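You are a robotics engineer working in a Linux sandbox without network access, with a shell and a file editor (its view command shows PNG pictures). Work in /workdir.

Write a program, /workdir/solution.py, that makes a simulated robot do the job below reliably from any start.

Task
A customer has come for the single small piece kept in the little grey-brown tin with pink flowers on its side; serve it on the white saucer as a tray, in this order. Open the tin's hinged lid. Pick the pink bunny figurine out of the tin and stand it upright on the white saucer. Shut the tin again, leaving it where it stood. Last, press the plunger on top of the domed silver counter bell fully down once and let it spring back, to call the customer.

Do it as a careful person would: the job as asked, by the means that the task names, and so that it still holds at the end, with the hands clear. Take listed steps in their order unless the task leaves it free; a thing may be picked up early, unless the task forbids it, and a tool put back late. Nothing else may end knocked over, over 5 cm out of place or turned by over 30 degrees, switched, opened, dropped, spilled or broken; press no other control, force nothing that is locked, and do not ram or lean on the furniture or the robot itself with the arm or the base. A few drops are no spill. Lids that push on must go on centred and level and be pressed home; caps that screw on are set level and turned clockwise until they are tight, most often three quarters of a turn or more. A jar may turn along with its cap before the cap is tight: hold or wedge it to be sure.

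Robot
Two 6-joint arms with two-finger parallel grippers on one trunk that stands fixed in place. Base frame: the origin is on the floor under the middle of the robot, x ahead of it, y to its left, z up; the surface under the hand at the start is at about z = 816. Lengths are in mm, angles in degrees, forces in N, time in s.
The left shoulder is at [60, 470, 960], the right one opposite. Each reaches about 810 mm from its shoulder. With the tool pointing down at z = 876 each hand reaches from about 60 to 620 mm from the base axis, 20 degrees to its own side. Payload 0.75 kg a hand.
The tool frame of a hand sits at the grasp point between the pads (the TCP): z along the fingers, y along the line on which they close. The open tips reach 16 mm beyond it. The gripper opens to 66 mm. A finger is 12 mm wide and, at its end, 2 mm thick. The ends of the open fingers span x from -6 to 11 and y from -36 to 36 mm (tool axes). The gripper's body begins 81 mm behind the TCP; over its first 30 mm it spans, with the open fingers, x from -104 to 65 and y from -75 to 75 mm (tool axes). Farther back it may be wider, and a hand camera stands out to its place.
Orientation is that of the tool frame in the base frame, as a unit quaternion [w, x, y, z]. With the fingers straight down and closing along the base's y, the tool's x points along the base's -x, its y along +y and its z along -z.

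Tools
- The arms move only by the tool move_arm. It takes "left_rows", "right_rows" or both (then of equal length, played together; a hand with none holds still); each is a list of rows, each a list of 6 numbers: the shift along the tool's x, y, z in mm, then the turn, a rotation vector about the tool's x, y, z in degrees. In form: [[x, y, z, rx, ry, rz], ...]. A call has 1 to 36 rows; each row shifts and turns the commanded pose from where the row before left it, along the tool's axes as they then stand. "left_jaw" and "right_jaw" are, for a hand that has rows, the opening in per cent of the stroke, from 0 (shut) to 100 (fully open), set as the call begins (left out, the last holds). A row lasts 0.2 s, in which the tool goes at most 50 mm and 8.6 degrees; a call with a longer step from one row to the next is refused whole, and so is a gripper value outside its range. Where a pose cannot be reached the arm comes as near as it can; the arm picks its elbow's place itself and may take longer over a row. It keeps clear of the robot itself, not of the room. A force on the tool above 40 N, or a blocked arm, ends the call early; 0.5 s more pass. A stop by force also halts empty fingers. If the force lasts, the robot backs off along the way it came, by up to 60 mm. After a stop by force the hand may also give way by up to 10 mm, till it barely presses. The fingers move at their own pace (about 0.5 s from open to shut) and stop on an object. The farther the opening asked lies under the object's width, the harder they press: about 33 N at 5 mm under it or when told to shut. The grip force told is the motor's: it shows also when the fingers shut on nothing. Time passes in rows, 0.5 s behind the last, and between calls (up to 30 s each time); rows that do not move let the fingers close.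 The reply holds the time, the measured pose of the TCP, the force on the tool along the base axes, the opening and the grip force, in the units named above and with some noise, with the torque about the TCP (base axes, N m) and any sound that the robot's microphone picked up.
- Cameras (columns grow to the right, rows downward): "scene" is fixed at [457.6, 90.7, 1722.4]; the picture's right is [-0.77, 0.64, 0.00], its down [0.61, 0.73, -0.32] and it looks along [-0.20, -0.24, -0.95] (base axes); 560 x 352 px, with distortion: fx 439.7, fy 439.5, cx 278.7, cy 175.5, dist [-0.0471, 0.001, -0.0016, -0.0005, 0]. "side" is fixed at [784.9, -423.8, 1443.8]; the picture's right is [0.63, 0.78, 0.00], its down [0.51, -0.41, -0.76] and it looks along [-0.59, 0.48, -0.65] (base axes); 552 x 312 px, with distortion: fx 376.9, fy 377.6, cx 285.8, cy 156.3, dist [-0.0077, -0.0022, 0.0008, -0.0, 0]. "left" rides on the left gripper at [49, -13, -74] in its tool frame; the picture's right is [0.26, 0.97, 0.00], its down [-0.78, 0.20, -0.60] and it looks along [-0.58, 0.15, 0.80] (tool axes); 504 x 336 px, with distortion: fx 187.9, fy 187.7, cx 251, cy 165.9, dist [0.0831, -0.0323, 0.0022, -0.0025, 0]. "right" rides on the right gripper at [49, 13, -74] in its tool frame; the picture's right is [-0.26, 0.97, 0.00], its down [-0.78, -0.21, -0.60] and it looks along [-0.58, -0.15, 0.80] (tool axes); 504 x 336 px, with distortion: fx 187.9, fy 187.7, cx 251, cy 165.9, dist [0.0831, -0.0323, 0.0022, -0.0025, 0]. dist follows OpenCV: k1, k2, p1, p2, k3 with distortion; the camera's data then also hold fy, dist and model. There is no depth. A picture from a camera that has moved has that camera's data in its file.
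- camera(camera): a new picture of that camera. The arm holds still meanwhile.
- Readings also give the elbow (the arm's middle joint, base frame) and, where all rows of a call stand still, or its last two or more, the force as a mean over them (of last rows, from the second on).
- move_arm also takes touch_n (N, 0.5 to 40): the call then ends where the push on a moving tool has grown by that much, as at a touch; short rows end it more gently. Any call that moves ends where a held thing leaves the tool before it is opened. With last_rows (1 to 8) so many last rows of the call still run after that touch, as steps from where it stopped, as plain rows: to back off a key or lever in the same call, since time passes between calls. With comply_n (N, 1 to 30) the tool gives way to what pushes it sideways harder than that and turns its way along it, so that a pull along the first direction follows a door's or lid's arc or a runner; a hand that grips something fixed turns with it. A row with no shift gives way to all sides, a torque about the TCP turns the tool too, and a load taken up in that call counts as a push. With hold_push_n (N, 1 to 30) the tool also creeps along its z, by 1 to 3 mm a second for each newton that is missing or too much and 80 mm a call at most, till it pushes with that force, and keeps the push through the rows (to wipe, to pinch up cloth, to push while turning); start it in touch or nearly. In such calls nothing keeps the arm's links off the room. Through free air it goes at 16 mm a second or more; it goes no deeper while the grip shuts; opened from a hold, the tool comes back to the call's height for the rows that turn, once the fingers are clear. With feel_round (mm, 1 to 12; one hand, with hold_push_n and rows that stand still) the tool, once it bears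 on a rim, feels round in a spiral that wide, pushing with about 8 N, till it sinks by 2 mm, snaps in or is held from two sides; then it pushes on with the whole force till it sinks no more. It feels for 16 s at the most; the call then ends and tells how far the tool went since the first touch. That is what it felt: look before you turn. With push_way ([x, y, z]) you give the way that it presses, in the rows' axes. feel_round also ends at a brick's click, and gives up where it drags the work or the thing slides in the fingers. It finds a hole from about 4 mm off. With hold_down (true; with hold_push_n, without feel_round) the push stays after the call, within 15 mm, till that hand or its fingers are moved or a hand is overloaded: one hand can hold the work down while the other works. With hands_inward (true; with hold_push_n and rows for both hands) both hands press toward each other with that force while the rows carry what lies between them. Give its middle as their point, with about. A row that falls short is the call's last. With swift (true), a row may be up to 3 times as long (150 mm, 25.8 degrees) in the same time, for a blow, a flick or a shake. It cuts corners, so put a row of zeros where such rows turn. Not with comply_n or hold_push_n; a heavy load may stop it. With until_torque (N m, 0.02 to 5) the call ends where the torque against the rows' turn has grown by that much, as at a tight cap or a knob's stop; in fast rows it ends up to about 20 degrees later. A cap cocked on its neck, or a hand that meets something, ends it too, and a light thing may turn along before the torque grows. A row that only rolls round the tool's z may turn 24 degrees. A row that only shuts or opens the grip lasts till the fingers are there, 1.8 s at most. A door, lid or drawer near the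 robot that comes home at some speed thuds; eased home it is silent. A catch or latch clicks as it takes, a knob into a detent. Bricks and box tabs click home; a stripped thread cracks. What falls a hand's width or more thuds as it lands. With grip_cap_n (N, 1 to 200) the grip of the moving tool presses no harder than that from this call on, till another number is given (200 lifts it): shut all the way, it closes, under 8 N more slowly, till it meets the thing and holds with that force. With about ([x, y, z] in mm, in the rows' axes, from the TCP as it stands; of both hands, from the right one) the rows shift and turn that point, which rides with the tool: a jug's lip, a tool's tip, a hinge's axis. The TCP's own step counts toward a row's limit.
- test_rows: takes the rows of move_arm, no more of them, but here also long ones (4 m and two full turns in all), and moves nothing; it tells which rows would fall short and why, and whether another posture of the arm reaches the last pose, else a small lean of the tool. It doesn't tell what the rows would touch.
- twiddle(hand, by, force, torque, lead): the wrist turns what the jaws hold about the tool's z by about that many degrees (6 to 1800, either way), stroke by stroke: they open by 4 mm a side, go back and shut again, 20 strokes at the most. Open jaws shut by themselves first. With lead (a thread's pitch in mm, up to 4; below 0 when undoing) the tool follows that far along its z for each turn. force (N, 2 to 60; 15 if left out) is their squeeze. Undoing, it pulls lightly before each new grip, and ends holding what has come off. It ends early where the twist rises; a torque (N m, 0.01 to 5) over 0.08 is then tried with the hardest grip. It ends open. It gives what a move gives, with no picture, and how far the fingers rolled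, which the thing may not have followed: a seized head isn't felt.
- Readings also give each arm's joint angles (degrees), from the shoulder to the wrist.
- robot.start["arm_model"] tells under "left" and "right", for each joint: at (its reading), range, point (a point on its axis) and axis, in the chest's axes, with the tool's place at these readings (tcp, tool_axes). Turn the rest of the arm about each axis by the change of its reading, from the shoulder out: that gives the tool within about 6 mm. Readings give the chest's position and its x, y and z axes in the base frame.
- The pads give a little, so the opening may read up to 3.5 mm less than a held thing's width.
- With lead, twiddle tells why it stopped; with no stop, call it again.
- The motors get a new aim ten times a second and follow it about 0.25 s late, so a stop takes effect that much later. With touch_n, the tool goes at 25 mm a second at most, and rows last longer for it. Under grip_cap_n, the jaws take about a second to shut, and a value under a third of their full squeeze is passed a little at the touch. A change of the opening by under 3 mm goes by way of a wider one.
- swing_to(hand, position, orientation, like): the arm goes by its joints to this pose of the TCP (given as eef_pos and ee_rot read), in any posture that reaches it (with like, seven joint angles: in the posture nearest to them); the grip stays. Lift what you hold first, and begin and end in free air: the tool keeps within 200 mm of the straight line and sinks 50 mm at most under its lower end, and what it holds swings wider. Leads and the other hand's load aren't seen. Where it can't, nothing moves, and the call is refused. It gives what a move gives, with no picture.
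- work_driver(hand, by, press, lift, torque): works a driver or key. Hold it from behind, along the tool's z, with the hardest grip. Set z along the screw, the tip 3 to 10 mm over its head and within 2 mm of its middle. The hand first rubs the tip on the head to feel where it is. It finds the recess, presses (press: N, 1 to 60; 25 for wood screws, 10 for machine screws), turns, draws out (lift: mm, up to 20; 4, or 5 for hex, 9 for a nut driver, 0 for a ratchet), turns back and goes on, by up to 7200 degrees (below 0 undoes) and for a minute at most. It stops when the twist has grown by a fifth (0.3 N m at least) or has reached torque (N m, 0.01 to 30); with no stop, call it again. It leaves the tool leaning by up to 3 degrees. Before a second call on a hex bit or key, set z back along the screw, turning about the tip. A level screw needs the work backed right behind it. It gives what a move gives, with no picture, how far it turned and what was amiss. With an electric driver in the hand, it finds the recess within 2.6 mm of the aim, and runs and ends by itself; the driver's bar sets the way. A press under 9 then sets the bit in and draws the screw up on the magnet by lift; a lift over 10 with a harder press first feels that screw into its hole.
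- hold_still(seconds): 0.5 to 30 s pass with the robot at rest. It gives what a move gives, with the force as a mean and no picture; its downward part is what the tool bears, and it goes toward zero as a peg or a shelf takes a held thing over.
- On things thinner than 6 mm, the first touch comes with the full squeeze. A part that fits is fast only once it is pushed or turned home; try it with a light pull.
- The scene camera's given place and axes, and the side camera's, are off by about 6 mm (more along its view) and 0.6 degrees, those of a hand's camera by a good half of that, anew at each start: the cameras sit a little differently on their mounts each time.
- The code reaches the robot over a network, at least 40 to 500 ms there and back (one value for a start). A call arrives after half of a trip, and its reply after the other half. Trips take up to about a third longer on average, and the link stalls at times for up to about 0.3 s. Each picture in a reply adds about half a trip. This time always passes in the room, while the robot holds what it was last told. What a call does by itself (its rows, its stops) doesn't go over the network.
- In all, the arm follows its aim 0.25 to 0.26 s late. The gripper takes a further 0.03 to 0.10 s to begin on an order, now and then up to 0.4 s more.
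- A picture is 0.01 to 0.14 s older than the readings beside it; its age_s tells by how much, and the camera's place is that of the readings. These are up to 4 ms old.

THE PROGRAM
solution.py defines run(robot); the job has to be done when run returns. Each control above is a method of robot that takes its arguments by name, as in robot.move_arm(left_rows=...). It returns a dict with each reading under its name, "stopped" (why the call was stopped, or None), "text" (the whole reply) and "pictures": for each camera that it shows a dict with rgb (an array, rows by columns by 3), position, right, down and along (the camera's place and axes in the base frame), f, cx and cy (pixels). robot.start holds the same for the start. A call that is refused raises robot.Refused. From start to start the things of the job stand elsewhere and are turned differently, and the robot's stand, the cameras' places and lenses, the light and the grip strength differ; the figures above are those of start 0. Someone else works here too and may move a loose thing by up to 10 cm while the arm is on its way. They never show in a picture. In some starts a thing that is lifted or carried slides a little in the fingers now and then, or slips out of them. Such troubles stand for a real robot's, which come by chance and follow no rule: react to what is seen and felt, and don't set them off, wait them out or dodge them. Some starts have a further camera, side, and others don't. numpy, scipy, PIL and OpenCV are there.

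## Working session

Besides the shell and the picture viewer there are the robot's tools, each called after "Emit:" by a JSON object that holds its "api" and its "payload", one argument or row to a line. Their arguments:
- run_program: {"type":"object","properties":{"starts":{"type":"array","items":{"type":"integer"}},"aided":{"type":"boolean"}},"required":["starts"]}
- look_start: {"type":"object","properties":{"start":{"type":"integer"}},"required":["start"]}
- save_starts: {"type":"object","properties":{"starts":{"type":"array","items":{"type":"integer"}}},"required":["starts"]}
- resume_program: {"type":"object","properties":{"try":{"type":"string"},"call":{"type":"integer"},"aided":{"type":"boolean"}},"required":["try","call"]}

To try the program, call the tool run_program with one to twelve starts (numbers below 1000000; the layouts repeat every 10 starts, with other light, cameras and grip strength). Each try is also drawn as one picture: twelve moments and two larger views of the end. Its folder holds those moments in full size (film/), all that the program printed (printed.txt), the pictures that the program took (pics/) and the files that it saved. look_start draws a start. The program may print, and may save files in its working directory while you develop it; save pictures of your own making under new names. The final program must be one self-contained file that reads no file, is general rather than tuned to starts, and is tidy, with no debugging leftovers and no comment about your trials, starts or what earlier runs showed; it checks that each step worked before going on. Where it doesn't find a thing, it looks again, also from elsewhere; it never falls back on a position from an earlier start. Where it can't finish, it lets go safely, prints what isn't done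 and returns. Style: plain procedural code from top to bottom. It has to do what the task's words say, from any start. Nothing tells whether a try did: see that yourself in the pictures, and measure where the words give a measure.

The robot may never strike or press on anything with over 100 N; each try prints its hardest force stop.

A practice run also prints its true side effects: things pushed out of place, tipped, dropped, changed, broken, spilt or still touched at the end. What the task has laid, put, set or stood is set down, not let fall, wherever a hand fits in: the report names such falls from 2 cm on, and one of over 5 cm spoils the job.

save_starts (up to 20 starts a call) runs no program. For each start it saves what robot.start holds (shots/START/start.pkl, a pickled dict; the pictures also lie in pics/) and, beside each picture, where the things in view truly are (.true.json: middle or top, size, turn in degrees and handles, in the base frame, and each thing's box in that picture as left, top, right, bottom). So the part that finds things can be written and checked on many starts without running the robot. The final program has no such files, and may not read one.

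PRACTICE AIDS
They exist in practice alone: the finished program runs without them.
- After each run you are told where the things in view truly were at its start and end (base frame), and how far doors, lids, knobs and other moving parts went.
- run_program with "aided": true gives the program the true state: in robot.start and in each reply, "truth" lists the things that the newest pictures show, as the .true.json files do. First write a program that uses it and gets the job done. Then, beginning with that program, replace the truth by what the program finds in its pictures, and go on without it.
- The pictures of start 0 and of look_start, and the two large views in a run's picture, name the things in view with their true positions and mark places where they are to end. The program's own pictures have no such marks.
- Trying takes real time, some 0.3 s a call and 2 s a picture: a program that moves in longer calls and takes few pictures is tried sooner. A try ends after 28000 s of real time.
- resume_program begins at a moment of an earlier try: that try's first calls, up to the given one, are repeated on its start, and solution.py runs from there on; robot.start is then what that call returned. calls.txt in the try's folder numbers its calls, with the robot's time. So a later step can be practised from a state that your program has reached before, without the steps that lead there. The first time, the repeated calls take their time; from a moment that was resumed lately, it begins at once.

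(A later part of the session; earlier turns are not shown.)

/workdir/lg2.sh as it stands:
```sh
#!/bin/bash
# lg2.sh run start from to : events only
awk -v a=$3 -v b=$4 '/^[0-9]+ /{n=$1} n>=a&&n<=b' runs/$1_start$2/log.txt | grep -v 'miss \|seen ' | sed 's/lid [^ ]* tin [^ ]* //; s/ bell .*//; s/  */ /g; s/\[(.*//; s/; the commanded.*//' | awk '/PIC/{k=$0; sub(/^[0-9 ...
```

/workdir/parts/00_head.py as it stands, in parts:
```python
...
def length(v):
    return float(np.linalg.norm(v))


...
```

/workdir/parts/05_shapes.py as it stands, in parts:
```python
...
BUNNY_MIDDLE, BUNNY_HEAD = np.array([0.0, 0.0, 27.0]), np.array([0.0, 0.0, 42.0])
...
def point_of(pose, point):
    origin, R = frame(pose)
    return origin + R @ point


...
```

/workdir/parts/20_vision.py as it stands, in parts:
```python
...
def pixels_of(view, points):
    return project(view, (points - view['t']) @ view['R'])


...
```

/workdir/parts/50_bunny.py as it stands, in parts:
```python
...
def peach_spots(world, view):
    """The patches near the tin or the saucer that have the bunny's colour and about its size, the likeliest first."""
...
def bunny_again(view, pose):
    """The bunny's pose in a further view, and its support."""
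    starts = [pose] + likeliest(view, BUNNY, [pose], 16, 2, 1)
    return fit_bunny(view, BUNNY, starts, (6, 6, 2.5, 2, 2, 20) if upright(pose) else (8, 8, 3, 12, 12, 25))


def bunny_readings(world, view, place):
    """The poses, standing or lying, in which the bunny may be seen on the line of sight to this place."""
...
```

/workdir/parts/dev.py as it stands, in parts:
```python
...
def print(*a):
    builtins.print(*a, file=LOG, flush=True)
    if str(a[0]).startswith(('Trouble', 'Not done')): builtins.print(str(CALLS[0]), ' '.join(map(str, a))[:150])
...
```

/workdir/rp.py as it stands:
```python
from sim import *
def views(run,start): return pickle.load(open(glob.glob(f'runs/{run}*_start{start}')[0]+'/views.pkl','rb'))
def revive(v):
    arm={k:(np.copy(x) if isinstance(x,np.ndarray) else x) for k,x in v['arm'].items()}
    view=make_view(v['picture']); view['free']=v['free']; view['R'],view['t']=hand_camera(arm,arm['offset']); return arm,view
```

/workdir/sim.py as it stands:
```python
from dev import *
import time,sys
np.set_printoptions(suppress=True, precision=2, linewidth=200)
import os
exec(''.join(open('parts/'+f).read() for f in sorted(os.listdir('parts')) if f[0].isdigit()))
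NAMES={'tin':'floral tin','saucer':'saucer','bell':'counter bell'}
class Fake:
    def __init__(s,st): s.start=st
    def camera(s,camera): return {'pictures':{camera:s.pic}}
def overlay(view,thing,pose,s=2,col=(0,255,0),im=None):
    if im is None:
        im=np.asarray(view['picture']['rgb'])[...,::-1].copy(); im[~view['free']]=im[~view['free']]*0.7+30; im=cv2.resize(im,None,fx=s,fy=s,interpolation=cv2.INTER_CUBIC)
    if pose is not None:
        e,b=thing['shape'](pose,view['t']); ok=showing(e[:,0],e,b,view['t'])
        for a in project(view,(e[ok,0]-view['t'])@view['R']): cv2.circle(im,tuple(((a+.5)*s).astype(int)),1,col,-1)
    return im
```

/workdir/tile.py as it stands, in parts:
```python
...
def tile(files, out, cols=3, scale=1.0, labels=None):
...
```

```bash
cd /workdir; ./lg2.sh 029 142 40 200
```

```text
40 PIC right bunny 420,-53,847/-91.0/0 saucer 337,-232,826
41 r t111 14 [420.8 -48.8 868.8] F [2. 4. 5.] gap 46.0 0.0 
44 r t114 4 [419.7 -48.8 865.7] F [-3. -5. 4.] gap 33.4 18.8 
45 PIC right bunny 420,-54,847/-91.0/0 saucer 337,-232,826
47 r t124 12 [ 409.2 -148.2 946.8] F [ -8. -10. -4.] gap 0.0 19.6 stopped in row 12 (right hand): the held thing left the tool
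Trouble: the bunny slipped out of the fingers.
48 l t125 4 [ 265.2 481.2 1057. ] F [ 1. 0. -1.] gap 65.9 0.0 
50 r t128 4 [ 409.9 -147.1 948. ] F [-0. -1. 1.] gap 14.0 0.1 
53 r t134 8 [ 372.3 -148.6 970.7] F [11. 14. 2.] gap 65.2 0.1 
54 PIC right bunny 485,-134,830/-83.0/95 saucer 337,-232,826
 both [ 507.4 -130.7 827.9 6. -88.9 115.4 0. ] best 0.94 0.98 
57 r t176 35 [ 468.5 -133.9 983.2] F [-21. -13. -6.] gap 47.7 0.1 
 again [ 510.5 -128.7 827.4 10.9 -91.9 119.9 0. ] support 0.91 grasp 18
 again [ 510. -129. 827.1 11.5 -91.6 123. 0. ] support 0.85 grasp 18
66 r t191 4 [ 472. -130.9 845.7] F [ 0. -1. 6.] gap 27.4 18.7 
67 PIC right bunny 489,-138,830/-97.0/95 saucer 337,-232,826
70 PIC right bunny 340,-234,868/-101.0/95 saucer 337,-232,826
 held [ 358.9 -225.8 869.4 12.1 -92.2 123.3 0. ] -> [ 358.1 -227.8 860.7 1.1 -93. 123.5 0. ] support 0.56
72 PIC right bunny 344,-234,849/-101.0/95 saucer 337,-232,826
 held [ 362.2 -226.9 850. 12.3 -92.2 123.6 0. ] -> [ 363.8 -225.9 845.6 10.1 -95.2 126.1 0. ] support 0.68
77 PIC right bunny 346,-234,836/-101.0/95 saucer 337,-232,826
78 r t214 4 [ 326.7 -227. 850.9] F [-2. -1. 3.] gap 52.2 0.0 
82 r t228 35 [ 306.6 -229.3 975.2] F [10. 11. 2.] gap 65.8 0.1 
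84 PIC right bunny 344,-245,836/-102.0/98 saucer 337,-232,826
 both [ 311.9 -243.1 835.6 12. 96.9 13.6 0. ] best 0.95 0.93 
87 r t281 27 [ 357.8 -247.7 982.1] F [-12. -9. -5.] gap 48.0 0.0 
 again [ 310. -239.9 836.1 13.4 99.3 10.1 0. ] support 0.89 grasp 16
 again [ 309.9 -239.5 837. 14.4 99.9 10.2 0. ] support 0.82 grasp 16
94 r t292 4 [ 357.6 -243.2 848.3] F [-1. -1. 6.] gap 29.6 20.0 
95 PIC right bunny 342,-240,836/-112.0/98 saucer 337,-232,826
96 r t295 9 [ 355.3 -245.5 882.4] F [ -1. 0. -12.] gap 23.9 20.0 
98 PIC right bunny 333,-230,863/-126.0/94 saucer 337,-232,826
 held [ 305.6 -232.4 869.4 15.5 100. 9. 0. ] -> [ 306.6 -229.1 855.6 21.8 105.6 2.3 0. ] support 0.58
100 PIC right bunny 331,-223,849/-126.0/93 saucer 337,-232,826
 held [ 303.9 -225.6 855. 15.4 100. 9. 0. ] -> [ 303.5 -221.7 842.7 21. 104. 2.8 0. ] support 0.57
104 PIC right bunny 330,-223,837/-127.0/94 saucer 337,-232,826
105 r t310 4 [ 348. -229.6 851.2] F [ 0. -1. 6.] gap 52.1 0.2 
109 r t321 14 [ 291.4 -226.1 972.8] F [10. 12. 2.] gap 65.9 0.0 
110 PIC right bunny 331,-222,836/-129.0/98 saucer 337,-232,826
 both [ 340.5 -237.3 834.7 -30.5 -60.4 68. 0. ] best 0.92 0.93 
113 r t366 35 [ 299.5 -216.5 979.2] F [ -4. -11. -4.] gap 47.9 0.1 
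 again [ 341.3 -230.1 833.3 -31. -50.9 55.1 0. ] support 0.81 grasp 0
 again [ 342.1 -230.3 831.4 -33.6 -50.2 55.5 0. ] support 0.75 grasp 0
121 r t380 4 [ 309. -202.8 861.5] F [1. 4. 5.] gap 0.3 0.0 
Trouble: the fingers missed the bunny.
122 l t381 4 [ 265.1 481.2 1057.2] F [1. 1. 1.] gap 65.9 0.1 
124 r t384 4 [ 309. -203.4 861.1] F [0. 1. 5.] gap 0.3 0.0 
128 r t398 35 [ 275.2 -200.3 973.3] F [ 7. 13. 2.] gap 66.1 0.0 
130 PIC right bunny 332,-222,836/-129.0/98 saucer 337,-232,826
 both [ 341.2 -237.3 833.8 -31.1 -61.2 68. 0. ] best 0.97 0.95 
133 r t444 35 [ 300.4 -216.6 978.9] F [ -5. -12. -4.] gap 47.9 0.1 
 again [ 342.2 -230.2 832.2 -32. -51.8 55.2 0. ] support 0.79 grasp 0
 again [ 342.4 -230.6 830.7 -34.1 -51. 54.6 0. ] support 0.76 grasp 0
141 r t458 4 [ 308.5 -201.6 859.7] F [-2. -2. 3.] gap 0.2 12.2 
Trouble: the fingers missed the bunny.
142 l t459 4 [ 265.1 481.2 1057.2] F [ 0. -0. -1.] gap 65.9 0.0 
144 r t462 4 [ 308.5 -202.4 859.4] F [-4. -5. 4.] gap 14.0 0.1 
148 r t476 35 [ 274.4 -199.5 973.2] F [ 4. 12. 1.] gap 65.3 0.0 
150 PIC right bunny 340,-218,836/-140.0/98 saucer 337,-232,826
 both [ 346.4 -237.9 833.4 -41.6 -56.3 -192.8 0. ] best 0.96 0.92 
153 r t516 35 [ 309.7 -208.9 979.3] F [ -5. -11. -3.] gap 47.6 0.0 
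 again [ 347.3 -230. 831.4 -38.1 -47.8 -177.9 0. ] support 0.94 grasp 0
 again [ 348.1 -230.3 829.9 -41.4 -47.6 -177.7 0. ] support 0.89 grasp 0
162 r t530 4 [ 315.9 -198.9 860.4] F [ 3. 6. -1.] gap 0.2 20.1 
Trouble: the fingers missed the bunny.
163 l t532 4 [ 265.1 481.2 1057.2] F [0. 0. 0.] gap 65.9 0.1 
165 r t534 4 [ 315.4 -199.1 860.2] F [-0. 3. -4.] gap 13.9 0.1 
169 r t549 35 [ 280.8 -196.4 975.5] F [ 6. 13. 2.] gap 65.5 0.0 
171 PIC right bunny 345,-217,836/-133.0/96 saucer 337,-232,826
 both [ 352.8 -236. 832.5 -38.7 -57.7 64. 0. ] best 0.94 0.94 
174 r t588 35 [ 315.1 -209. 978.9] F [ -6. -12. -4.] gap 47.4 0.1 
 again [ 353.1 -228.8 831.3 -39. -48.2 69.5 0. ] support 0.83 grasp 0
 again [ 353.4 -228.6 830.9 -40.1 -48. 74.6 0. ] support 0.83 grasp 0
182 r t602 4 [ 321.6 -195.9 859. ] F [-1. 0. 3.] gap 0.2 9.3 
Trouble: the fingers missed the bunny.
183 l t603 4 [ 265.1 481.2 1057.2] F [ 0. -0. 0.] gap 65.9 0.0 
185 r t606 4 [ 321.8 -196.4 858.5] F [-2. -3. 4.] gap 14.1 0.1 
189 r t620 35 [ 287.8 -194. 975.3] F [ 7. 14. 1.] gap 65.8 0.0 
191 PIC right bunny 343,-228,836/-122.0/98 saucer 337,-232,826
 both [ 314.4 -216.8 833.9 45.7 86.7 -4.9 0. ] best 0.94 0.95 
194 r t662 18 [ 356.9 -233.8 981.3] F [-12. -8. -6.] gap 47.6 0.0 
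 again [ 311.6 -215.5 835.9 47.1 88.2 -9.7 0. ] support 0.92 grasp 9
 again [ 310.8 -215.3 837.3 47.5 88.3 -11.6 0. ] support 0.91 grasp 9
```

```bash
cd /workdir; ./lg2.sh 029 144 40 275
```

```text
40 PIC right bunny 422,-51,847/-91.0/0 saucer 369,-224,826
41 r t110 4 [424.6 -52. 860.1] F [-3. -5. 4.] gap 33.4 19.3 
DROP [ 367.5 -140.7 834.3]
47 r t128 3 [ 371.1 -140.7 905.3] F [-7. -8. 2.] gap 50.3 0.1 
Trouble: dropped on purpose.
48 l t130 4 [ 265.3 481.7 1056.5] F [ 0. 0. -0.] gap 65.7 0.0 
50 r t132 4 [ 371.3 -140.4 905.4] F [-6. -5. 1.] gap 50.3 0.0 
54 r t141 11 [ 331.4 -143.8 966.1] F [ 9. 12. 1.] gap 65.9 0.1 
55 PIC right bunny 372,-87,830/-139.0/96 saucer 369,-224,826
 both [ 385.9 -102.3 826.5 -57. -57. 47.8 0. ] best 0.87 0.96 
58 r t176 35 [348.5 -76.6 971.5] F [ -7. -16. -3.] gap 48.0 0.0 
 again [ 387.3 -101.4 825.1 -51.9 -47.8 54.4 0. ] support 0.77 grasp 7
 again [ 386. -100.9 824.9 -44.7 -40.7 51.1 0. ] support 0.76 grasp 7
66 r t190 4 [356.4 -79. 847.9] F [2. 4. 8.] gap 20.6 19.0 
67 PIC right bunny 374,-86,830/-135.0/96 saucer 369,-224,826
68 r t192 8 [354.5 -77.3 863.2] F [-3. -5. 4.] gap 0.1 26.1 stopped in row 5 (right hand): the held thing left the tool
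Trouble: the bunny slipped out of the fingers.
69 l t194 4 [ 265.2 481.7 1056.7] F [ 0. 0. -1.] gap 65.7 0.0 
71 r t197 4 [354.5 -76.4 862. ] F [-2. -3. 3.] gap 14.2 0.0 
75 r t212 35 [321.9 -73.8 967.7] F [ 7. 16. 2.] gap 65.8 0.1 
77 PIC right bunny 374,-86,830/-133.0/96 saucer 369,-224,826
 both [388.2 -98.9 827.9 -40.6 -59.8 60.7 0. ] best 0.95 0.92 
80 r t260 35 [349.1 -78.3 971.2] F [ -7. -17. -3.] gap 47.9 0.2 
 again [389.5 -98.3 826.1 -41.4 -48.9 72.1 0. ] support 0.81 grasp 0
 again [389.6 -98.4 824.4 -42.5 -48.9 72.1 0. ] support 0.80 grasp 0
89 r t275 4 [358.6 -73.5 854.4] F [0. 1. 1.] gap 0.2 0.7 stopped in row 2 (right hand): the held thing left the tool
Trouble: the right arm was stopped: stopped in row 2 (right hand): the held thing left the tool
90 l t277 4 [ 265.2 481.7 1056.7] F [-0. -0. 1.] gap 65.7 0.1 
92 r t280 4 [358.7 -73.5 854.5] F [0. 2. 1.] gap 0.2 0.4 
96 r t294 35 [324.4 -70.2 966.9] F [ 8. 17. 1.] gap 65.7 0.0 
98 PIC right bunny 377,-86,830/-132.0/96 saucer 369,-224,826
 both [392.5 -99.2 827.3 -50.3 -62.7 56.2 0. ] best 0.92 0.90 
101 r t336 29 [360.1 -77.9 969.2] F [ -6. -19. -4.] gap 48.1 0.1 
 again [386. -90.4 827.4 -51. -58.6 55.7 0. ] support 0.74 grasp 1
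Trouble: the bunny is not as it was.
104 l t342 4 [ 265.2 481.7 1056.7] F [ 0. -0. 0.] gap 65.7 0.1 
106 r t344 4 [360.1 -82.3 881.9] F [-0. -2. 4.] gap 48.1 0.0 
110 r t354 16 [334.4 -88.3 967.2] F [ 5. 12. -1.] gap 65.7 0.2 
 both [ 393. -98.5 826.3 -45.8 -63.8 -124.6 0. ] best 0.91 0.93 
114 r t398 28 [358.7 -79.9 970.2] F [ -8. -18. -3.] gap 48.0 0.1 
 again [ 385.3 -93.7 825.6 -48. -59. -128.4 0. ] support 0.81 grasp 1
 again [ 384.9 -92.3 823.7 -48.4 -58.2 -120.6 0. ] support 0.79 grasp 1
123 r t413 4 [352.3 -74.4 835.3] F [ -6. -15. 1.] gap 24.6 19.9 
124 PIC right bunny 376,-88,830/-131.0/97 saucer 369,-224,826
128 PIC right bunny 371,-224,866/-99.0/172 saucer 369,-224,826
 held [ 368. -220.6 851.7 0.2 0.2 -81.2 0. ] -> [ 365.5 -221.3 847.6 1.1 -1.9 -83.9 0. ] support 0.73
130 PIC right bunny 370,-225,850/-99.0/172 saucer 369,-224,826
 held [ 367. -220.8 835.2 0.3 0.2 -80.9 0. ] -> [ 360.5 -222.6 833. -0.8 2.8 -84.2 0. ] support 0.85
137 PIC right bunny 375,-221,849/-101.0/170 saucer 369,-224,826
138 r t446 4 [ 376.1 -225.4 854.8] F [-3. -2. 3.] gap 51.9 0.1 
142 r t457 18 [ 327. -221.8 966.1] F [ 9. 11. 1.] gap 65.2 0.0 
143 PIC right bunny 357,-232,836/-64.0/98 saucer 369,-224,826
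 both [ 332.7 -242.4 834.1 -47.9 84.9 51.7 0. ] best 0.96 0.92 
146 r t499 35 [ 352.1 -231.9 973.5] F [-10. -8. -4.] gap 47.8 0.0 
 again [ 333.2 -242.4 833.9 -47.6 81.7 47.2 0. ] support 0.92 grasp 3
 again [ 333. -242.6 834.3 -46.9 81.6 49.1 0. ] support 0.94 grasp 3
154 r t516 4 [ 366.7 -223.6 846.3] F [-6. -5. 3.] gap 30.1 19.5 
155 PIC right bunny 357,-232,836/-63.0/98 saucer 369,-224,826
156 r t519 9 [ 366.4 -223.2 881.2] F [-1. -0. -9.] gap 24.8 19.7 
158 PIC right bunny 364,-225,861/-84.0/93 saucer 369,-224,826
 held [ 340.5 -229.9 864.6 -24.1 91.2 34.1 0. ] -> [ 336.4 -227.3 858.3 -16.1 89.8 47.5 0. ] support 0.98
160 PIC right bunny 369,-225,852/-84.0/93 saucer 369,-224,826
 held [ 340.5 -227.2 849.4 -16.2 90.1 47.7 0. ] -> [ 339.9 -227.2 849.1 -16.5 91.1 49.2 0. ] support 1.00
166 PIC right bunny 370,-225,838/-85.0/95 saucer 369,-224,826
167 r t538 4 [ 382. -219.9 850.9] F [2. 0. 6.] gap 51.7 0.2 
171 r t553 35 [ 347.7 -221.5 970.6] F [10. 10. 1.] gap 65.7 0.0 
173 PIC right bunny 369,-214,836/-85.0/95 saucer 369,-224,826
 both [ 340.6 -215.8 834.1 -9.2 94.8 -13. 0. ] best 0.96 0.96 
176 r t594 16 [ 385.9 -210.8 977.2] F [-8. -7. -2.] gap 47.6 0.1 
 again [ 339.3 -215.6 836.3 -8. 96.7 -9. 0. ] support 0.91 grasp 2
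 again [ 339.3 -215.5 837.2 -8. 97.8 -9.9 0. ] support 0.93 grasp 2
183 r t607 4 [ 385.2 -212. 845.9] F [-2. 0. 6.] gap 31.6 18.1 
184 PIC right bunny 369,-213,836/-84.0/95 saucer 369,-224,826
187 PIC right bunny 370,-222,866/-83.0/95 saucer 369,-224,826
 held [ 340.2 -225.6 866.8 -8.8 97.9 -9.8 0. ] -> [ 339.7 -225. 865.8 -11. 95.4 -9.9 0. ] support 0.93
189 PIC right bunny 369,-223,853/-83.0/95 saucer 369,-224,826
 held [ 339. -226.3 852.7 -11.2 95.3 -9.6 0. ] -> [ 339. -226.5 852.3 -11.7 94.6 -9.2 0. ] support 0.93
195 PIC right bunny 368,-222,836/-83.0/95 saucer 369,-224,826
196 r t627 4 [ 383.4 -221.8 844. ] F [1. 2. 6.] gap 51.5 0.1 
200 r t637 11 [ 325.9 -225.6 965.9] F [10. 10. 2.] gap 65.5 0.0 
 both [ 339.6 -225.2 834.2 -12.5 95.1 -10.4 0. ] best 0.91 0.97 
204 r t677 22 [ 391.7 -216.6 979.5] F [-18. -10. -4.] gap 47.7 0.0 
 again [ 337.5 -225.1 834.6 -10.6 97.4 -1.4 0. ] support 0.94 grasp 0
 again [ 337.5 -225.6 834.4 -11.4 95.2 -5.7 0. ] support 0.91 grasp 0
212 r t692 5 [ 395.9 -216.2 854.5] F [5. 2. 3.] gap 47.7 0.0 stopped in row 5 (right hand): the force on the tool passed its limit at 40 N (the readin
Trouble: the right arm was stopped: stopped in row 5 (right hand): the force on the tool passed its limit at 40 N (the readings are from after the sto
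213 l t694 4 [ 265.2 481.7 1056.7] F [-0. -0. -0.] gap 65.7 0.1 ['stops so far: 1, the hardest at 40 N']
215 r t696 4 [ 395.9 -216. 854.8] F [-3. -2. -1.] gap 47.7 0.0 ['stops so far: 1, the hardest at 40 N']
219 r t708 18 [ 323.6 -225.6 966.3] F [ 8. 8. -1.] gap 65.4 0.0 ['stops so far: 1, the hardest at 40 N']
 both [ 339.6 -225.7 834.7 -12.9 95.1 -9.5 0. ] best 0.94 0.95 
223 r t751 22 [ 392.3 -217.8 979.5] F [-16. -11. -5.] gap 47.6 0.1 ['stops so far: 1, the hardest at 40 N']
 again [ 337.9 -225.1 834.4 -10.7 97.5 -0.3 0. ] support 0.95 grasp 0
 again [ 337.6 -225.4 835. -11. 98.3 -0.4 0. ] support 0.95 grasp 0
232 r t767 4 [ 392.8 -217.2 851.7] F [-4. -3. 2.] gap 47.6 0.2 stopped in row 3 (right hand): the force on the tool passed its limit at 40 N (the read
Trouble: the right arm was stopped: stopped in row 3 (right hand): the force on the tool passed its limit at 40 N (the readings are from after the sto
233 l t769 4 [ 265.2 481.7 1056.7] F [ 0. 0. -0.] gap 65.7 0.1 ['stops so far: 2, the hardest at 40 N']
235 r t771 4 [ 392.8 -216.6 852.2] F [-4. -2. 1.] gap 47.6 0.0 ['stops so far: 2, the hardest at 40 N']
239 r t783 18 [ 325. -226.6 968.4] F [ 9. 10. 2.] gap 65.4 0.0 ['stops so far: 2, the hardest at 40 N']
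 both [ 340.1 -225. 833.5 -12.7 94.2 -10.5 0. ] best 0.94 0.98 
243 r t823 22 [ 392.5 -218.2 979. ] F [-17. -9. -4.] gap 47.6 0.0 ['stops so far: 2, the hardest at 40 N']
 again [ 337.5 -225.4 833.7 -10.8 96.1 -1.3 0. ] support 0.93 grasp 0
 again [ 337.6 -225.4 834.5 -11.3 95.5 -3.4 0. ] support 0.92 grasp 0
254 r t842 4 [ 392.9 -217.1 849.4] F [-16. -8. 32.] gap 25.3 18.2 ['stops so far: 2, the hardest at 40 N']
255 PIC right bunny 365,-220,836/-85.0/95 saucer 369,-224,826
256 r t845 7 [ 383.6 -220.3 857.1] F [8. 4. 2.] gap 0.1 26.2 stopped in row 7 (right hand): the held thing left the tool
Trouble: the bunny slipped out of the fingers.
257 l t846 4 [ 265.2 481.7 1056.7] F [ 0. -0. -1.] gap 65.7 0.1 ['stops so far: 2, the hardest at 40 N']
259 r t849 4 [ 383.2 -220.7 857.1] F [-5. -4. -1.] gap 13.8 0.1 ['stops so far: 2, the hardest at 40 N']
263 r t861 20 [ 341. -226.2 968.2] F [9. 9. 1.] gap 66.1 0.0 ['stops so far: 2, the hardest at 40 N']
264 PIC right bunny 351,-227,836/-88.0/96 saucer 369,-224,826
 both [ 323.1 -228.6 835.4 -5.5 96.9 1.7 0. ] best 0.88 0.94 
267 r t906 23 [ 375.9 -223.7 979.8] F [-16. -8. -4.] gap 47.9 0.0 ['stops so far: 2, the hardest at 40 N']
 again [ 321. -227.8 834.7 -4.4 97. 1.5 0. ] support 0.93 grasp 0
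 again [ 320.8 -228.3 834.8 -5. 96.7 0. 0. ] support 0.93 grasp 0
274 r t919 4 [ 374.4 -223.1 842.7] F [2. 1. 8.] gap 32.1 18.5 ['stops so far: 2, the hardest at 40 N']
```

```bash
cd /workdir; cat > cr.py <<'E'
from rp import *
# cr.py run:start:n,n,... : crops round the bunny with the last fit
ims=[];L=[]
for a in sys.argv[1:]:
    run,st,ns=a.split(':'); V=views(run,st)
    for v in V:
        if str(v['n']) in ns.split(','):
            arm,view=revive(v); t=v['truth']['pink bunny figurine']; c=np.array(t['centre'],float)
            px=pixels_of(view,c); d=length(c-view['t']); r=int(188*45/d); sc=300/(2*r)
            im=cv2.resize(np.asarray(v['picture']['rgb'])[...,::-1],None,fx=sc,fy=sc,interpolation=cv2.INTER_CUBIC)
            x,y=(px*sc).astype(int); im=cv2.copyMakeBorder(im,200,200,200,200,cv2.BORDER_CONSTANT)
            ims.append(im[y+50:y+350,x+50:x+350].copy()); L.append(f"{st}:{v['n']}")
print(t)
tile(ims,'viz/a.png',5,1,L)
E
python3 -c "
from rp import *
for s in (142,144): print([v['n'] for v in views('029',s)])"; python3 cr.py 029:142:54,56,84,86,110,112,115,117,191,193 029:144:55,57,60,62,143
```

```text
[5, 8, 10, 12, 19, 26, 28, 34, 36, 38, 40, 43, 45, 54, 56, 61, 63, 65, 67, 70, 72, 77, 84, 86, 89, 91, 93, 95, 98, 100, 104, 110, 112, 116, 118, 120, 130, 132, 136, 138, 140, 150, 152, 156, 158, 161, 171, 173, 177, 179, 181, 191, 193, 196, 198, 200, 202, 211, 213, 217, 219, 228, 230, 234, 236, 239]
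[5, 8, 10, 12, 16, 23, 25, 31, 33, 35, 38, 40, 42, 55, 57, 61, 63, 65, 67, 77, 79, 83, 85, 88, 98, 100, 103, 111, 113, 116, 118, 122, 124, 128, 130, 137, 143, 145, 149, 151, 153, 155, 158, 160, 166, 173, 175, 178, 180, 182, 184, 187, 189, 195, 201, 203, 206, 208, 220, 222, 225, 227, 240, 242, 245, 247, 253, 255, 264, 266, 269, 271, 273, 275, 279, 281, 287, 293, 295, 298, 301, 310, 313, 315, 317, 320, 323]
{'name': 'pink bunny figurine', 'centre': [357.0, -232.0, 836.0], 'size': [35.0, 32.0, 55.0], 'yaw': -64.0, 'tilt': 98, 'foot_top_z': [811.0, 860.0]}
```

View /workdir/viz/a.png

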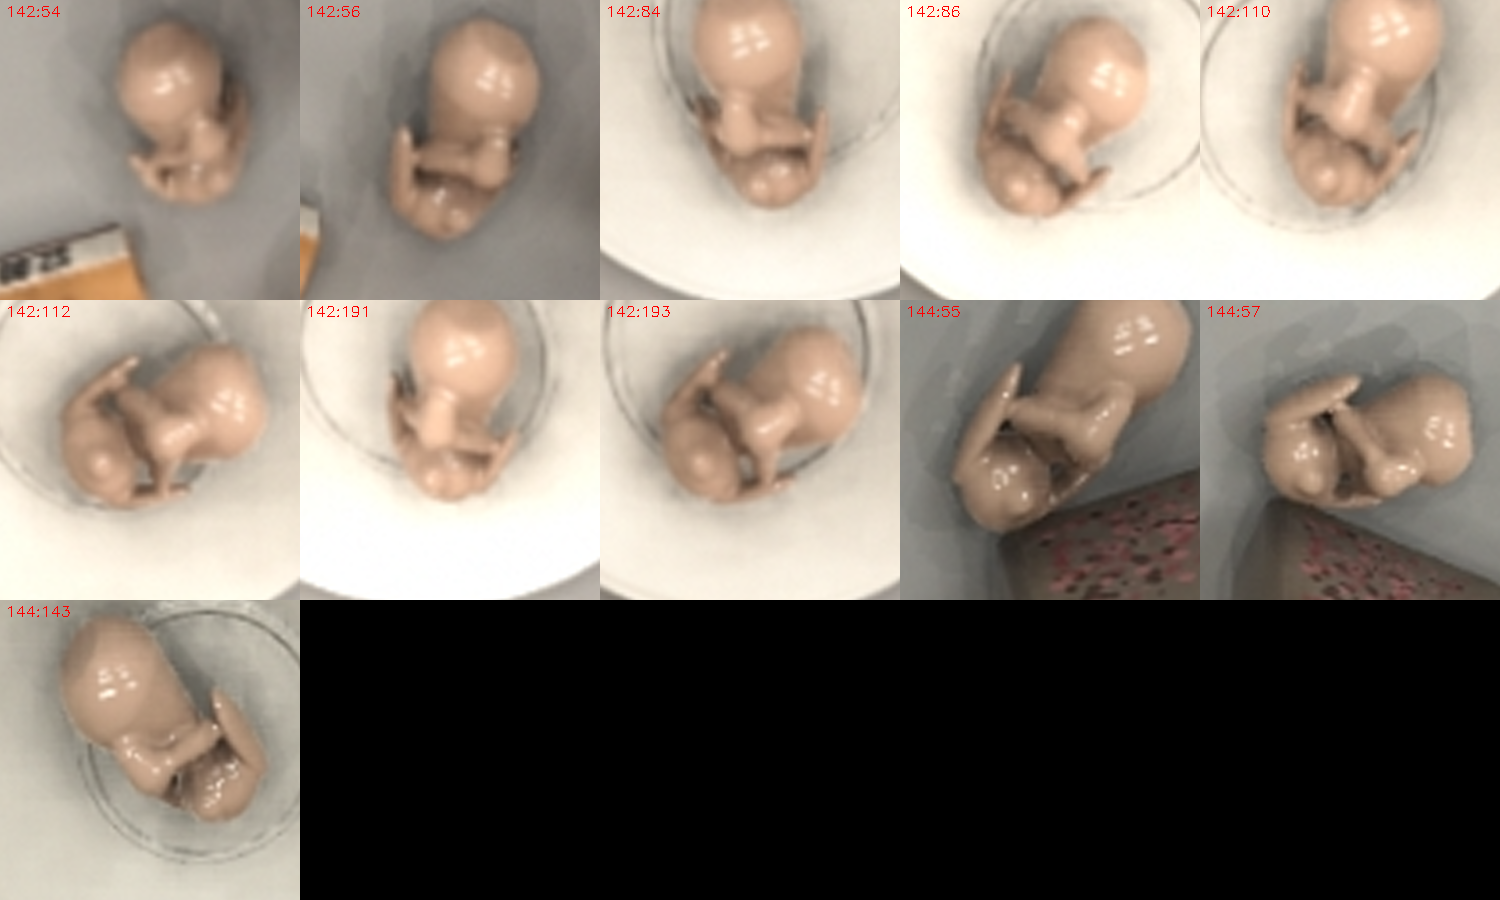

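```bash
cd /workdir; cat sim.py | head -40; cat shapefit.py | head -70; grep -l 'both\|bunny at' runs/*/log.txt | tr '\n' ' '
```

```text
from dev import *
import time,sys
np.set_printoptions(suppress=True, precision=2, linewidth=200)
import os
exec(''.join(open('parts/'+f).read() for f in sorted(os.listdir('parts')) if f[0].isdigit()))
NAMES={'tin':'floral tin','saucer':'saucer','bell':'counter bell'}
class Fake:
    def __init__(s,st): s.start=st
    def camera(s,camera): return {'pictures':{camera:s.pic}}
def overlay(view,thing,pose,s=2,col=(0,255,0),im=None):
    if im is None:
        im=np.asarray(view['picture']['rgb'])[...,::-1].copy(); im[~view['free']]=im[~view['free']]*0.7+30; im=cv2.resize(im,None,fx=s,fy=s,interpolation=cv2.INTER_CUBIC)
    if pose is not None:
        e,b=thing['shape'](pose,view['t']); ok=showing(e[:,0],e,b,view['t'])
        for a in project(view,(e[ok,0]-view['t'])@view['R']): cv2.circle(im,tuple(((a+.5)*s).astype(int)),1,col,-1)
    return im
from z6 import *
def st(a,b,lighter,faces=(Z,-Z),n=None):
    step=(b-a)/n
    return [[a+step*(i+.5),step,lighter,*faces] for i in range(n)]
N=[24,1,8,1,24,1,8,1]
def case2(half,low,high,skip_low=False,skip_back=None):
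    e=[];w=sides(half,3.2)
    for k,((a,b,out),(_,_,before)) in enumerate(zip(w,w[-1:]+w)):
        if not (skip_back=='low' and out[0]>.5): e+=st(a+low*Z,b+low*Z,out-Z,(out,-Z),N[k])
        if not (skip_back=='high' and out[0]>.5): e+=st(a+high*Z,b+high*Z,out+Z,(out,Z),N[k])
        e+=st(a+low*Z,a+high*Z,out+before,(out,before),14 if low<30 else 3)
    return e
names='bx by foot rim wall lx ly llow ltop hx hz lwall'.split()
S0=np.array([19.9,52.4,0,60,2,19.9,52.4,60,70.7,20,60,1.0])
def build(S):
    bx,by,foot,rim,wall,lx,ly,llow,ltop,hx,hz,lwall=S
    body=case2((bx,by),foot,rim,skip_back='high')+st(np.array([wall-bx,-46,rim]),np.array([wall-bx,46,rim]),-X,n=23)
    lid=case2((lx,ly),llow,ltop,skip_back='low')+st(np.array([lwall-lx,-46,llow]),np.array([lwall-lx,46,llow]),-X+.3*Z,n=23)
    return np.array(body),np.array(lid)
B0,L0=build(S0); DB=np.array([build(S0+u)[0]-B0 for u in np.eye(len(S0))]); DL=np.array([build(S0+u)[1]-L0 for u in np.eye(len(S0))])
def shape(pose,S):
    B=B0+np.tensordot(S-S0,DB,1); Ld=L0+np.tensordot(S-S0,DL,1)
    o,R=frame(pose); H=np.array([S[9],0,S[10]]); sw=R@turn(Y,pose[6]); lid=(o+R@H-sw@H,sw)
    return np.vstack([placed(B,o,R),placed(Ld,*lid)]),[(o,R,0,S[3]),(*lid,S[7]+.5,S[8])]
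def tpose(v):
    t=v['truth']['floral tin']; return np.array([*t['centre'][:2],816,0,0,t['yaw']+90,v['truth']['floral tin lid']['now']])
def mk(v):
    w=make_view(v['picture']); w['free']=v['free']; return w
if __name__=='__main__':
  S=S0.copy(); k=len(S); OFF={}
  for it in range(2):
    I=np.eye(k)/1.5**2
    for r,s in (('010',0),('011',1),('011',3),('011',5),('011',6),('011',7)):
        V=views(r,s)
        for name in ('left','right'):
            vs=[v for v in V.values() if v['arm']['name']==name and any(f[0]=='tin' for f in v['fits']) and v['truth']['floral tin']['tilt']==0]
            if not vs: continue
            off=OFF.get((r,s,name),np.zeros(6)); J=np.zeros((k+6,k+6)); J[:k,:k]=I; J[k:,k:]=np.diag(1/OFFSET_SPREAD**2)
            for v in vs:
                a=v['arm']; w=mk(v); tp=tpose(v); shut=tp[6]<3
                if not any(off):
                    g=[f for f in v['fits']][0][3]; _,off,_,_=fit_thing(dict(a,offset=off),w,SHUT_TIN if shut else OPEN_TIN,tp if g is None else np.r_[g[:6],tp[6]])
                    off=off.copy(); start_pose=tp if g is None else np.r_[g[:6],tp[6]]
                else: start_pose=tp
                info=np.zeros((k+13,k+13)); info[:k+6,:k+6]=J; info[k+6:,k+6:]=np.diag(1/np.array([.5,.5,.2,.1,.1,.5,.2])**2)
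                def scene(n):
                    e,b=shape(n[k+6:],n[:k])
                    if shut: e=e[np.abs(((e[:,0]-[0,0,816])[:,2])-60)>.8]
                    return (e,b,*hand_camera(a,n[k:k+6]))
                if shut:
                    keep=np.abs(shape(np.r_[tp[:2],816,0,0,0,0],S0)[0][:,0,2]-876)>.1
                    scene=lambda n:(shape(n[k+6:],n[:k])[0][keep],[],*hand_camera(a,n[k:k+6]))
                n,tot,sup=fit_edges(w,scene,np.r_[S,off,start_pose],np.r_[S,off,tp],info)
                if sup>.75:
                    S,off=n[:k],n[k:k+6]; C=np.linalg.inv(tot)[:k+6,:k+6]; C[k:,k:]+=.1**2*np.eye(6); J=np.linalg.inv(C)
                if it: print(r,s,name[0],v['n'],'lid %.0f sup %.2f'%(tp[6],sup),(n[k+6:]-tp).round(1))
            OFF[r,s,name]=off; I=np.linalg.inv(np.linalg.inv(J)[:k,:k])
    print(dict(zip(names,S.round(2).tolist()))); print(np.sqrt(np.diag(np.linalg.inv(I))))
  print(OFF); pickle.dump(OFF,open('off.pkl','wb'))
runs/013_start0/log.txt runs/013_start1/log.txt runs/014_start0/log.txt runs/014_start6/log.txt runs/014_start7/log.txt runs/015_start21/log.txt runs/015_start22/log.txt runs/015_start23/log.txt runs/015_start24/log.txt runs/015_start25/log.txt runs/015_start28/log.txt runs/015_start29/log.txt runs/015_start36/log.txt runs/016_start30/log.txt runs/016_start33/log.txt runs/016_start35/log.txt runs/016_start46/log.txt runs/017_start100/log.txt runs/017_start101/log.txt runs/017_start102/log.txt runs/017_start103/log.txt runs/017_start104/log.txt runs/017_start105/log.txt runs/017_start106/log.txt runs/017_start107/log.txt runs/017_start108/log.txt runs/017_start109/log.txt runs/029_start140/log.txt runs/029_start142/log.txt runs/029_start143/log.txt runs/029_start144/log.txt runs/029_start145/log.txt runs/029_start149/log.txt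 
```

```bash
cd /workdir; cat > ds.py <<'E'
from rp import *
# collects pairs of views of bunny_near with truth
P=[]
for d in sorted(glob.glob('runs/0[1-9]*_start*')):
    try: V=pickle.load(open(d+'/views.pkl','rb')); L=open(d+'/log.txt').read().split('\n')
    except Exception: continue
    if not isinstance(V,list): continue
    V={v['n']:v for v in V}; pics=[]
    for l in L:
        if ' PIC ' in l: pics.append(int(l.split()[0]))
        if l.startswith(('   both','   bunny at')) and pics[-1] in V and pics[-2] in V:
            a,b=V[pics[-2]],V[pics[-1]]
            t=b['truth'].get('pink bunny figurine')
            if t and 'world' in b: P.append((d[5:].replace('_start',':'),a,b,t))
print(len(P))
for n,a,b,t in P: print(n,a['n'],b['n'],t['centre'],t['yaw'],t['tilt'])
pickle.dump(P,open('pairs.pkl','wb'))
E
python3 ds.py; ls runs | tail -32 | tr '\n' ' '
```

```text
118
013:0 93 101 [325.0, -225.0, 850.0] -92.0 0
013:0 101 103 [325.0, -225.0, 850.0] -92.0 0
013:1 249 256 [407.0, 4.0, 843.0] -91.0 0
013:1 256 258 [407.0, 4.0, 843.0] -91.0 0
013:1 258 262 [407.0, 4.0, 843.0] -91.0 0
013:1 262 266 [407.0, 4.0, 843.0] -91.0 0
013:1 280 286 [409.0, -225.0, 850.0] -88.0 0
013:1 286 288 [409.0, -225.0, 850.0] -88.0 0
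014:0 56 62 [324.0, -227.0, 850.0] -91.0 0
014:0 62 64 [324.0, -227.0, 850.0] -91.0 0
014:6 55 61 [387.0, -280.0, 850.0] -100.0 0
014:6 61 63 [387.0, -280.0, 850.0] -100.0 0
014:7 59 66 [420.0, 18.0, 843.0] -88.0 0
014:7 66 68 [420.0, 18.0, 843.0] -88.0 0
014:7 68 73 [420.0, 18.0, 843.0] -88.0 0
014:7 73 76 [420.0, 18.0, 843.0] -88.0 0
014:7 93 99 [425.0, -182.0, 850.0] -86.0 0
014:7 99 101 [425.0, -182.0, 850.0] -86.0 0
015:21 64 71 [365.0, 26.0, 843.0] -92.0 0
015:21 71 73 [365.0, 26.0, 843.0] -92.0 0
015:21 73 77 [365.0, 26.0, 843.0] -92.0 0
015:21 77 79 [365.0, 26.0, 843.0] -92.0 0
015:21 93 99 [408.0, -226.0, 850.0] -88.0 0
015:21 99 101 [408.0, -226.0, 850.0] -88.0 0
015:22 54 60 [335.0, -229.0, 850.0] -93.0 0
015:22 60 62 [335.0, -229.0, 850.0] -93.0 0
015:23 56 62 [366.0, -285.0, 850.0] -94.0 0
015:23 62 64 [366.0, -285.0, 850.0] -94.0 0
015:24 55 61 [367.0, -222.0, 850.0] -92.0 0
015:24 61 63 [367.0, -222.0, 850.0] -92.0 0
015:25 80 86 [415.0, -220.0, 850.0] -92.0 0
015:25 86 88 [415.0, -220.0, 850.0] -92.0 0
015:28 55 61 [328.0, -212.0, 850.0] -92.0 0
015:28 61 63 [328.0, -212.0, 850.0] -92.0 0
015:29 58 64 [416.0, -252.0, 850.0] -92.0 0
015:29 64 66 [416.0, -252.0, 850.0] -92.0 0
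015:36 64 70 [386.0, -282.0, 850.0] -92.0 0
015:36 70 72 [386.0, -282.0, 850.0] -92.0 0
016:30 42 55 [303.0, -212.0, 835.0] -166.0 83
016:30 55 57 [303.0, -212.0, 835.0] -166.0 83
016:30 81 87 [328.0, -224.0, 850.0] 137.0 0
016:30 87 89 [328.0, -224.0, 850.0] 137.0 0
016:33 47 60 [338.0, -195.0, 830.0] 107.0 96
016:33 60 62 [338.0, -195.0, 830.0] 107.0 96
016:33 65 73 [338.0, -195.0, 830.0] 107.0 96
016:33 73 75 [338.0, -195.0, 830.0] 107.0 96
016:33 84 93 [330.0, -181.0, 830.0] 97.0 98
016:33 93 95 [330.0, -181.0, 830.0] 97.0 98
016:33 130 136 [355.0, -373.0, 850.0] -74.0 0
016:33 136 138 [355.0, -373.0, 850.0] -74.0 0
016:35 43 56 [424.0, -231.0, 836.0] -149.0 98
016:35 56 58 [424.0, -231.0, 836.0] -149.0 98
016:35 83 90 [421.0, -224.0, 836.0] 95.0 98
016:35 90 92 [421.0, -224.0, 836.0] 95.0 98
016:35 110 116 [445.0, -235.0, 836.0] -1.0 98
016:35 116 118 [445.0, -235.0, 836.0] -1.0 98
016:35 145 151 [419.0, -225.0, 850.0] -49.0 0
016:35 151 153 [419.0, -225.0, 850.0] -49.0 0
016:46 56 63 [313.0, 50.0, 843.0] -92.0 0
016:46 63 66 [313.0, 50.0, 843.0] -92.0 0
016:46 75 87 [352.0, -190.0, 828.0] -37.0 91
016:46 87 89 [352.0, -190.0, 828.0] -37.0 91
016:46 108 114 [394.0, -276.0, 834.0] -57.0 91
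016:46 114 116 [394.0, -276.0, 834.0] -57.0 91
016:46 136 142 [395.0, -274.0, 834.0] -62.0 86
016:46 142 144 [395.0, -274.0, 834.0] -62.0 86
016:46 165 171 [395.0, -274.0, 834.0] -58.0 91
016:46 171 173 [395.0, -274.0, 834.0] -58.0 91
016:46 191 197 [394.0, -275.0, 834.0] -57.0 91
016:46 197 199 [394.0, -275.0, 834.0] -57.0 91
016:46 218 224 [394.0, -275.0, 834.0] -57.0 91
016:46 224 226 [394.0, -275.0, 834.0] -57.0 91
016:46 245 251 [394.0, -275.0, 834.0] -57.0 91
016:46 251 253 [394.0, -275.0, 834.0] -57.0 91
016:46 272 278 [396.0, -272.0, 834.0] -57.0 91
016:46 278 280 [396.0, -272.0, 834.0] -57.0 91
016:46 300 306 [394.0, -276.0, 834.0] -58.0 91
016:46 306 308 [394.0, -276.0, 834.0] -58.0 91
016:46 328 334 [394.0, -275.0, 834.0] -62.0 86
016:46 334 336 [394.0, -275.0, 834.0] -62.0 86
016:46 356 362 [394.0, -274.0, 834.0] -58.0 91
016:46 362 364 [394.0, -274.0, 834.0] -58.0 91
016:46 384 390 [394.0, -274.0, 834.0] -62.0 86
016:46 390 392 [394.0, -274.0, 834.0] -62.0 86
016:46 411 417 [393.0, -275.0, 834.0] -58.0 91
016:46 417 419 [393.0, -275.0, 834.0] -58.0 91
016:46 438 444 [395.0, -274.0, 834.0] -62.0 86
016:46 444 446 [395.0, -274.0, 834.0] -62.0 86
029:140 55 57 [305.0, -223.0, 834.0] -97.0 90
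029:140 90 92 [328.0, -230.0, 850.0] 37.0 0
029:142 54 56 [485.0, -134.0, 830.0] -83.0 95
029:142 84 86 [344.0, -245.0, 836.0] -102.0 98
029:142 110 112 [331.0, -222.0, 836.0] -129.0 98
029:142 130 132 [332.0, -222.0, 836.0] -129.0 98
029:142 150 152 [340.0, -218.0, 836.0] -140.0 98
029:142 171 173 [345.0, -217.0, 836.0] -133.0 96
029:142 191 193 [343.0, -228.0, 836.0] -122.0 98
029:142 211 213 [341.0, -231.0, 836.0] -120.0 96
029:142 228 230 [341.0, -231.0, 836.0] -120.0 96
029:143 58 60 [350.0, -302.0, 834.0] -19.0 88
029:143 87 89 [365.0, -283.0, 834.0] -16.0 91
029:143 119 121 [368.0, -289.0, 850.0] 35.0 0
029:144 55 57 [372.0, -87.0, 830.0] -139.0 96
029:144 77 79 [374.0, -86.0, 830.0] -133.0 96
029:144 98 100 [377.0, -86.0, 830.0] -132.0 96
029:144 111 113 [377.0, -86.0, 830.0] -132.0 96
029:144 143 145 [357.0, -232.0, 836.0] -64.0 98
029:144 173 175 [369.0, -214.0, 836.0] -85.0 95
029:144 201 203 [368.0, -222.0, 836.0] -83.0 95
029:144 220 222 [368.0, -222.0, 836.0] -83.0 95
029:144 240 242 [368.0, -222.0, 836.0] -83.0 95
029:144 264 266 [351.0, -227.0, 836.0] -88.0 96
029:144 293 295 [364.0, -224.0, 850.0] -91.0 0
029:145 59 61 [382.0, -209.0, 837.0] -47.0 72
029:145 101 103 [422.0, -218.0, 850.0] 138.0 0
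029:149 62 64 [358.0, -150.0, 828.0] -29.0 83
029:149 89 91 [424.0, -254.0, 835.0] -14.0 83
029:149 122 124 [423.0, -248.0, 850.0] 142.0 0
015_start36 016_start30 016_start33 016_start35 016_start46 017_start100 017_start101 017_start102 017_start103 017_start104 017_start105 017_start106 017_start107 017_start108 017_start109 018_start102 019_start102 020_start102 021_start102 022_start102 023_start102 024_start102 025_start102 026_start102 027_start102 028_start102 029_start140 029_start142 029_start143 029_start144 029_start145 029_start149 
```

```bash
cd /workdir; cat > ds2.py <<'E'
from rp import *
from multiprocessing import Pool
import builtins
P=pickle.load(open('pairs.pkl','rb')); seen=set(); Q=[]
for n,a,b,t in P:
    key=(n,tuple(np.round(np.array(t['centre'])/4)),t['tilt'])
    if 0<b['n']-a['n']<=3 and b['n']-a['n']==2 and key not in seen and (t['tilt']>0 or n[:3] in('029','016')) and not (n=='016:46' and a['n']>150): seen.add(key); Q.append((n,a,b,t))
pickle.dump(Q,open('pairs2.pkl','wb'))
def work(q):
    n,a,b,t=q; world=dict(b['world']); (_,va),(_,vb)=revive(a),revive(b)
    spots=sorted(peach_spots(world,va),key=lambda s:length(s-t['centre']))
    spot=spots[0] if spots else np.array(t['centre'],float)
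    r=bunny_readings(world,va,spot); r+=bunny_readings(world,vb,point_of(r[-1],BUNNY_MIDDLE))
    return [(bunny_again(va,p),bunny_again(vb,p)) for p in r]
if __name__=='__main__':
    t0=time.time()
    with Pool(2) as p: R=p.map(work,Q,1)
    pickle.dump(R,open('cands.pkl','wb')); print(len(Q),time.time()-t0)
E
OMP_NUM_THREADS=1 python3 ds2.py
```

```text
36 543.2643711566925
```

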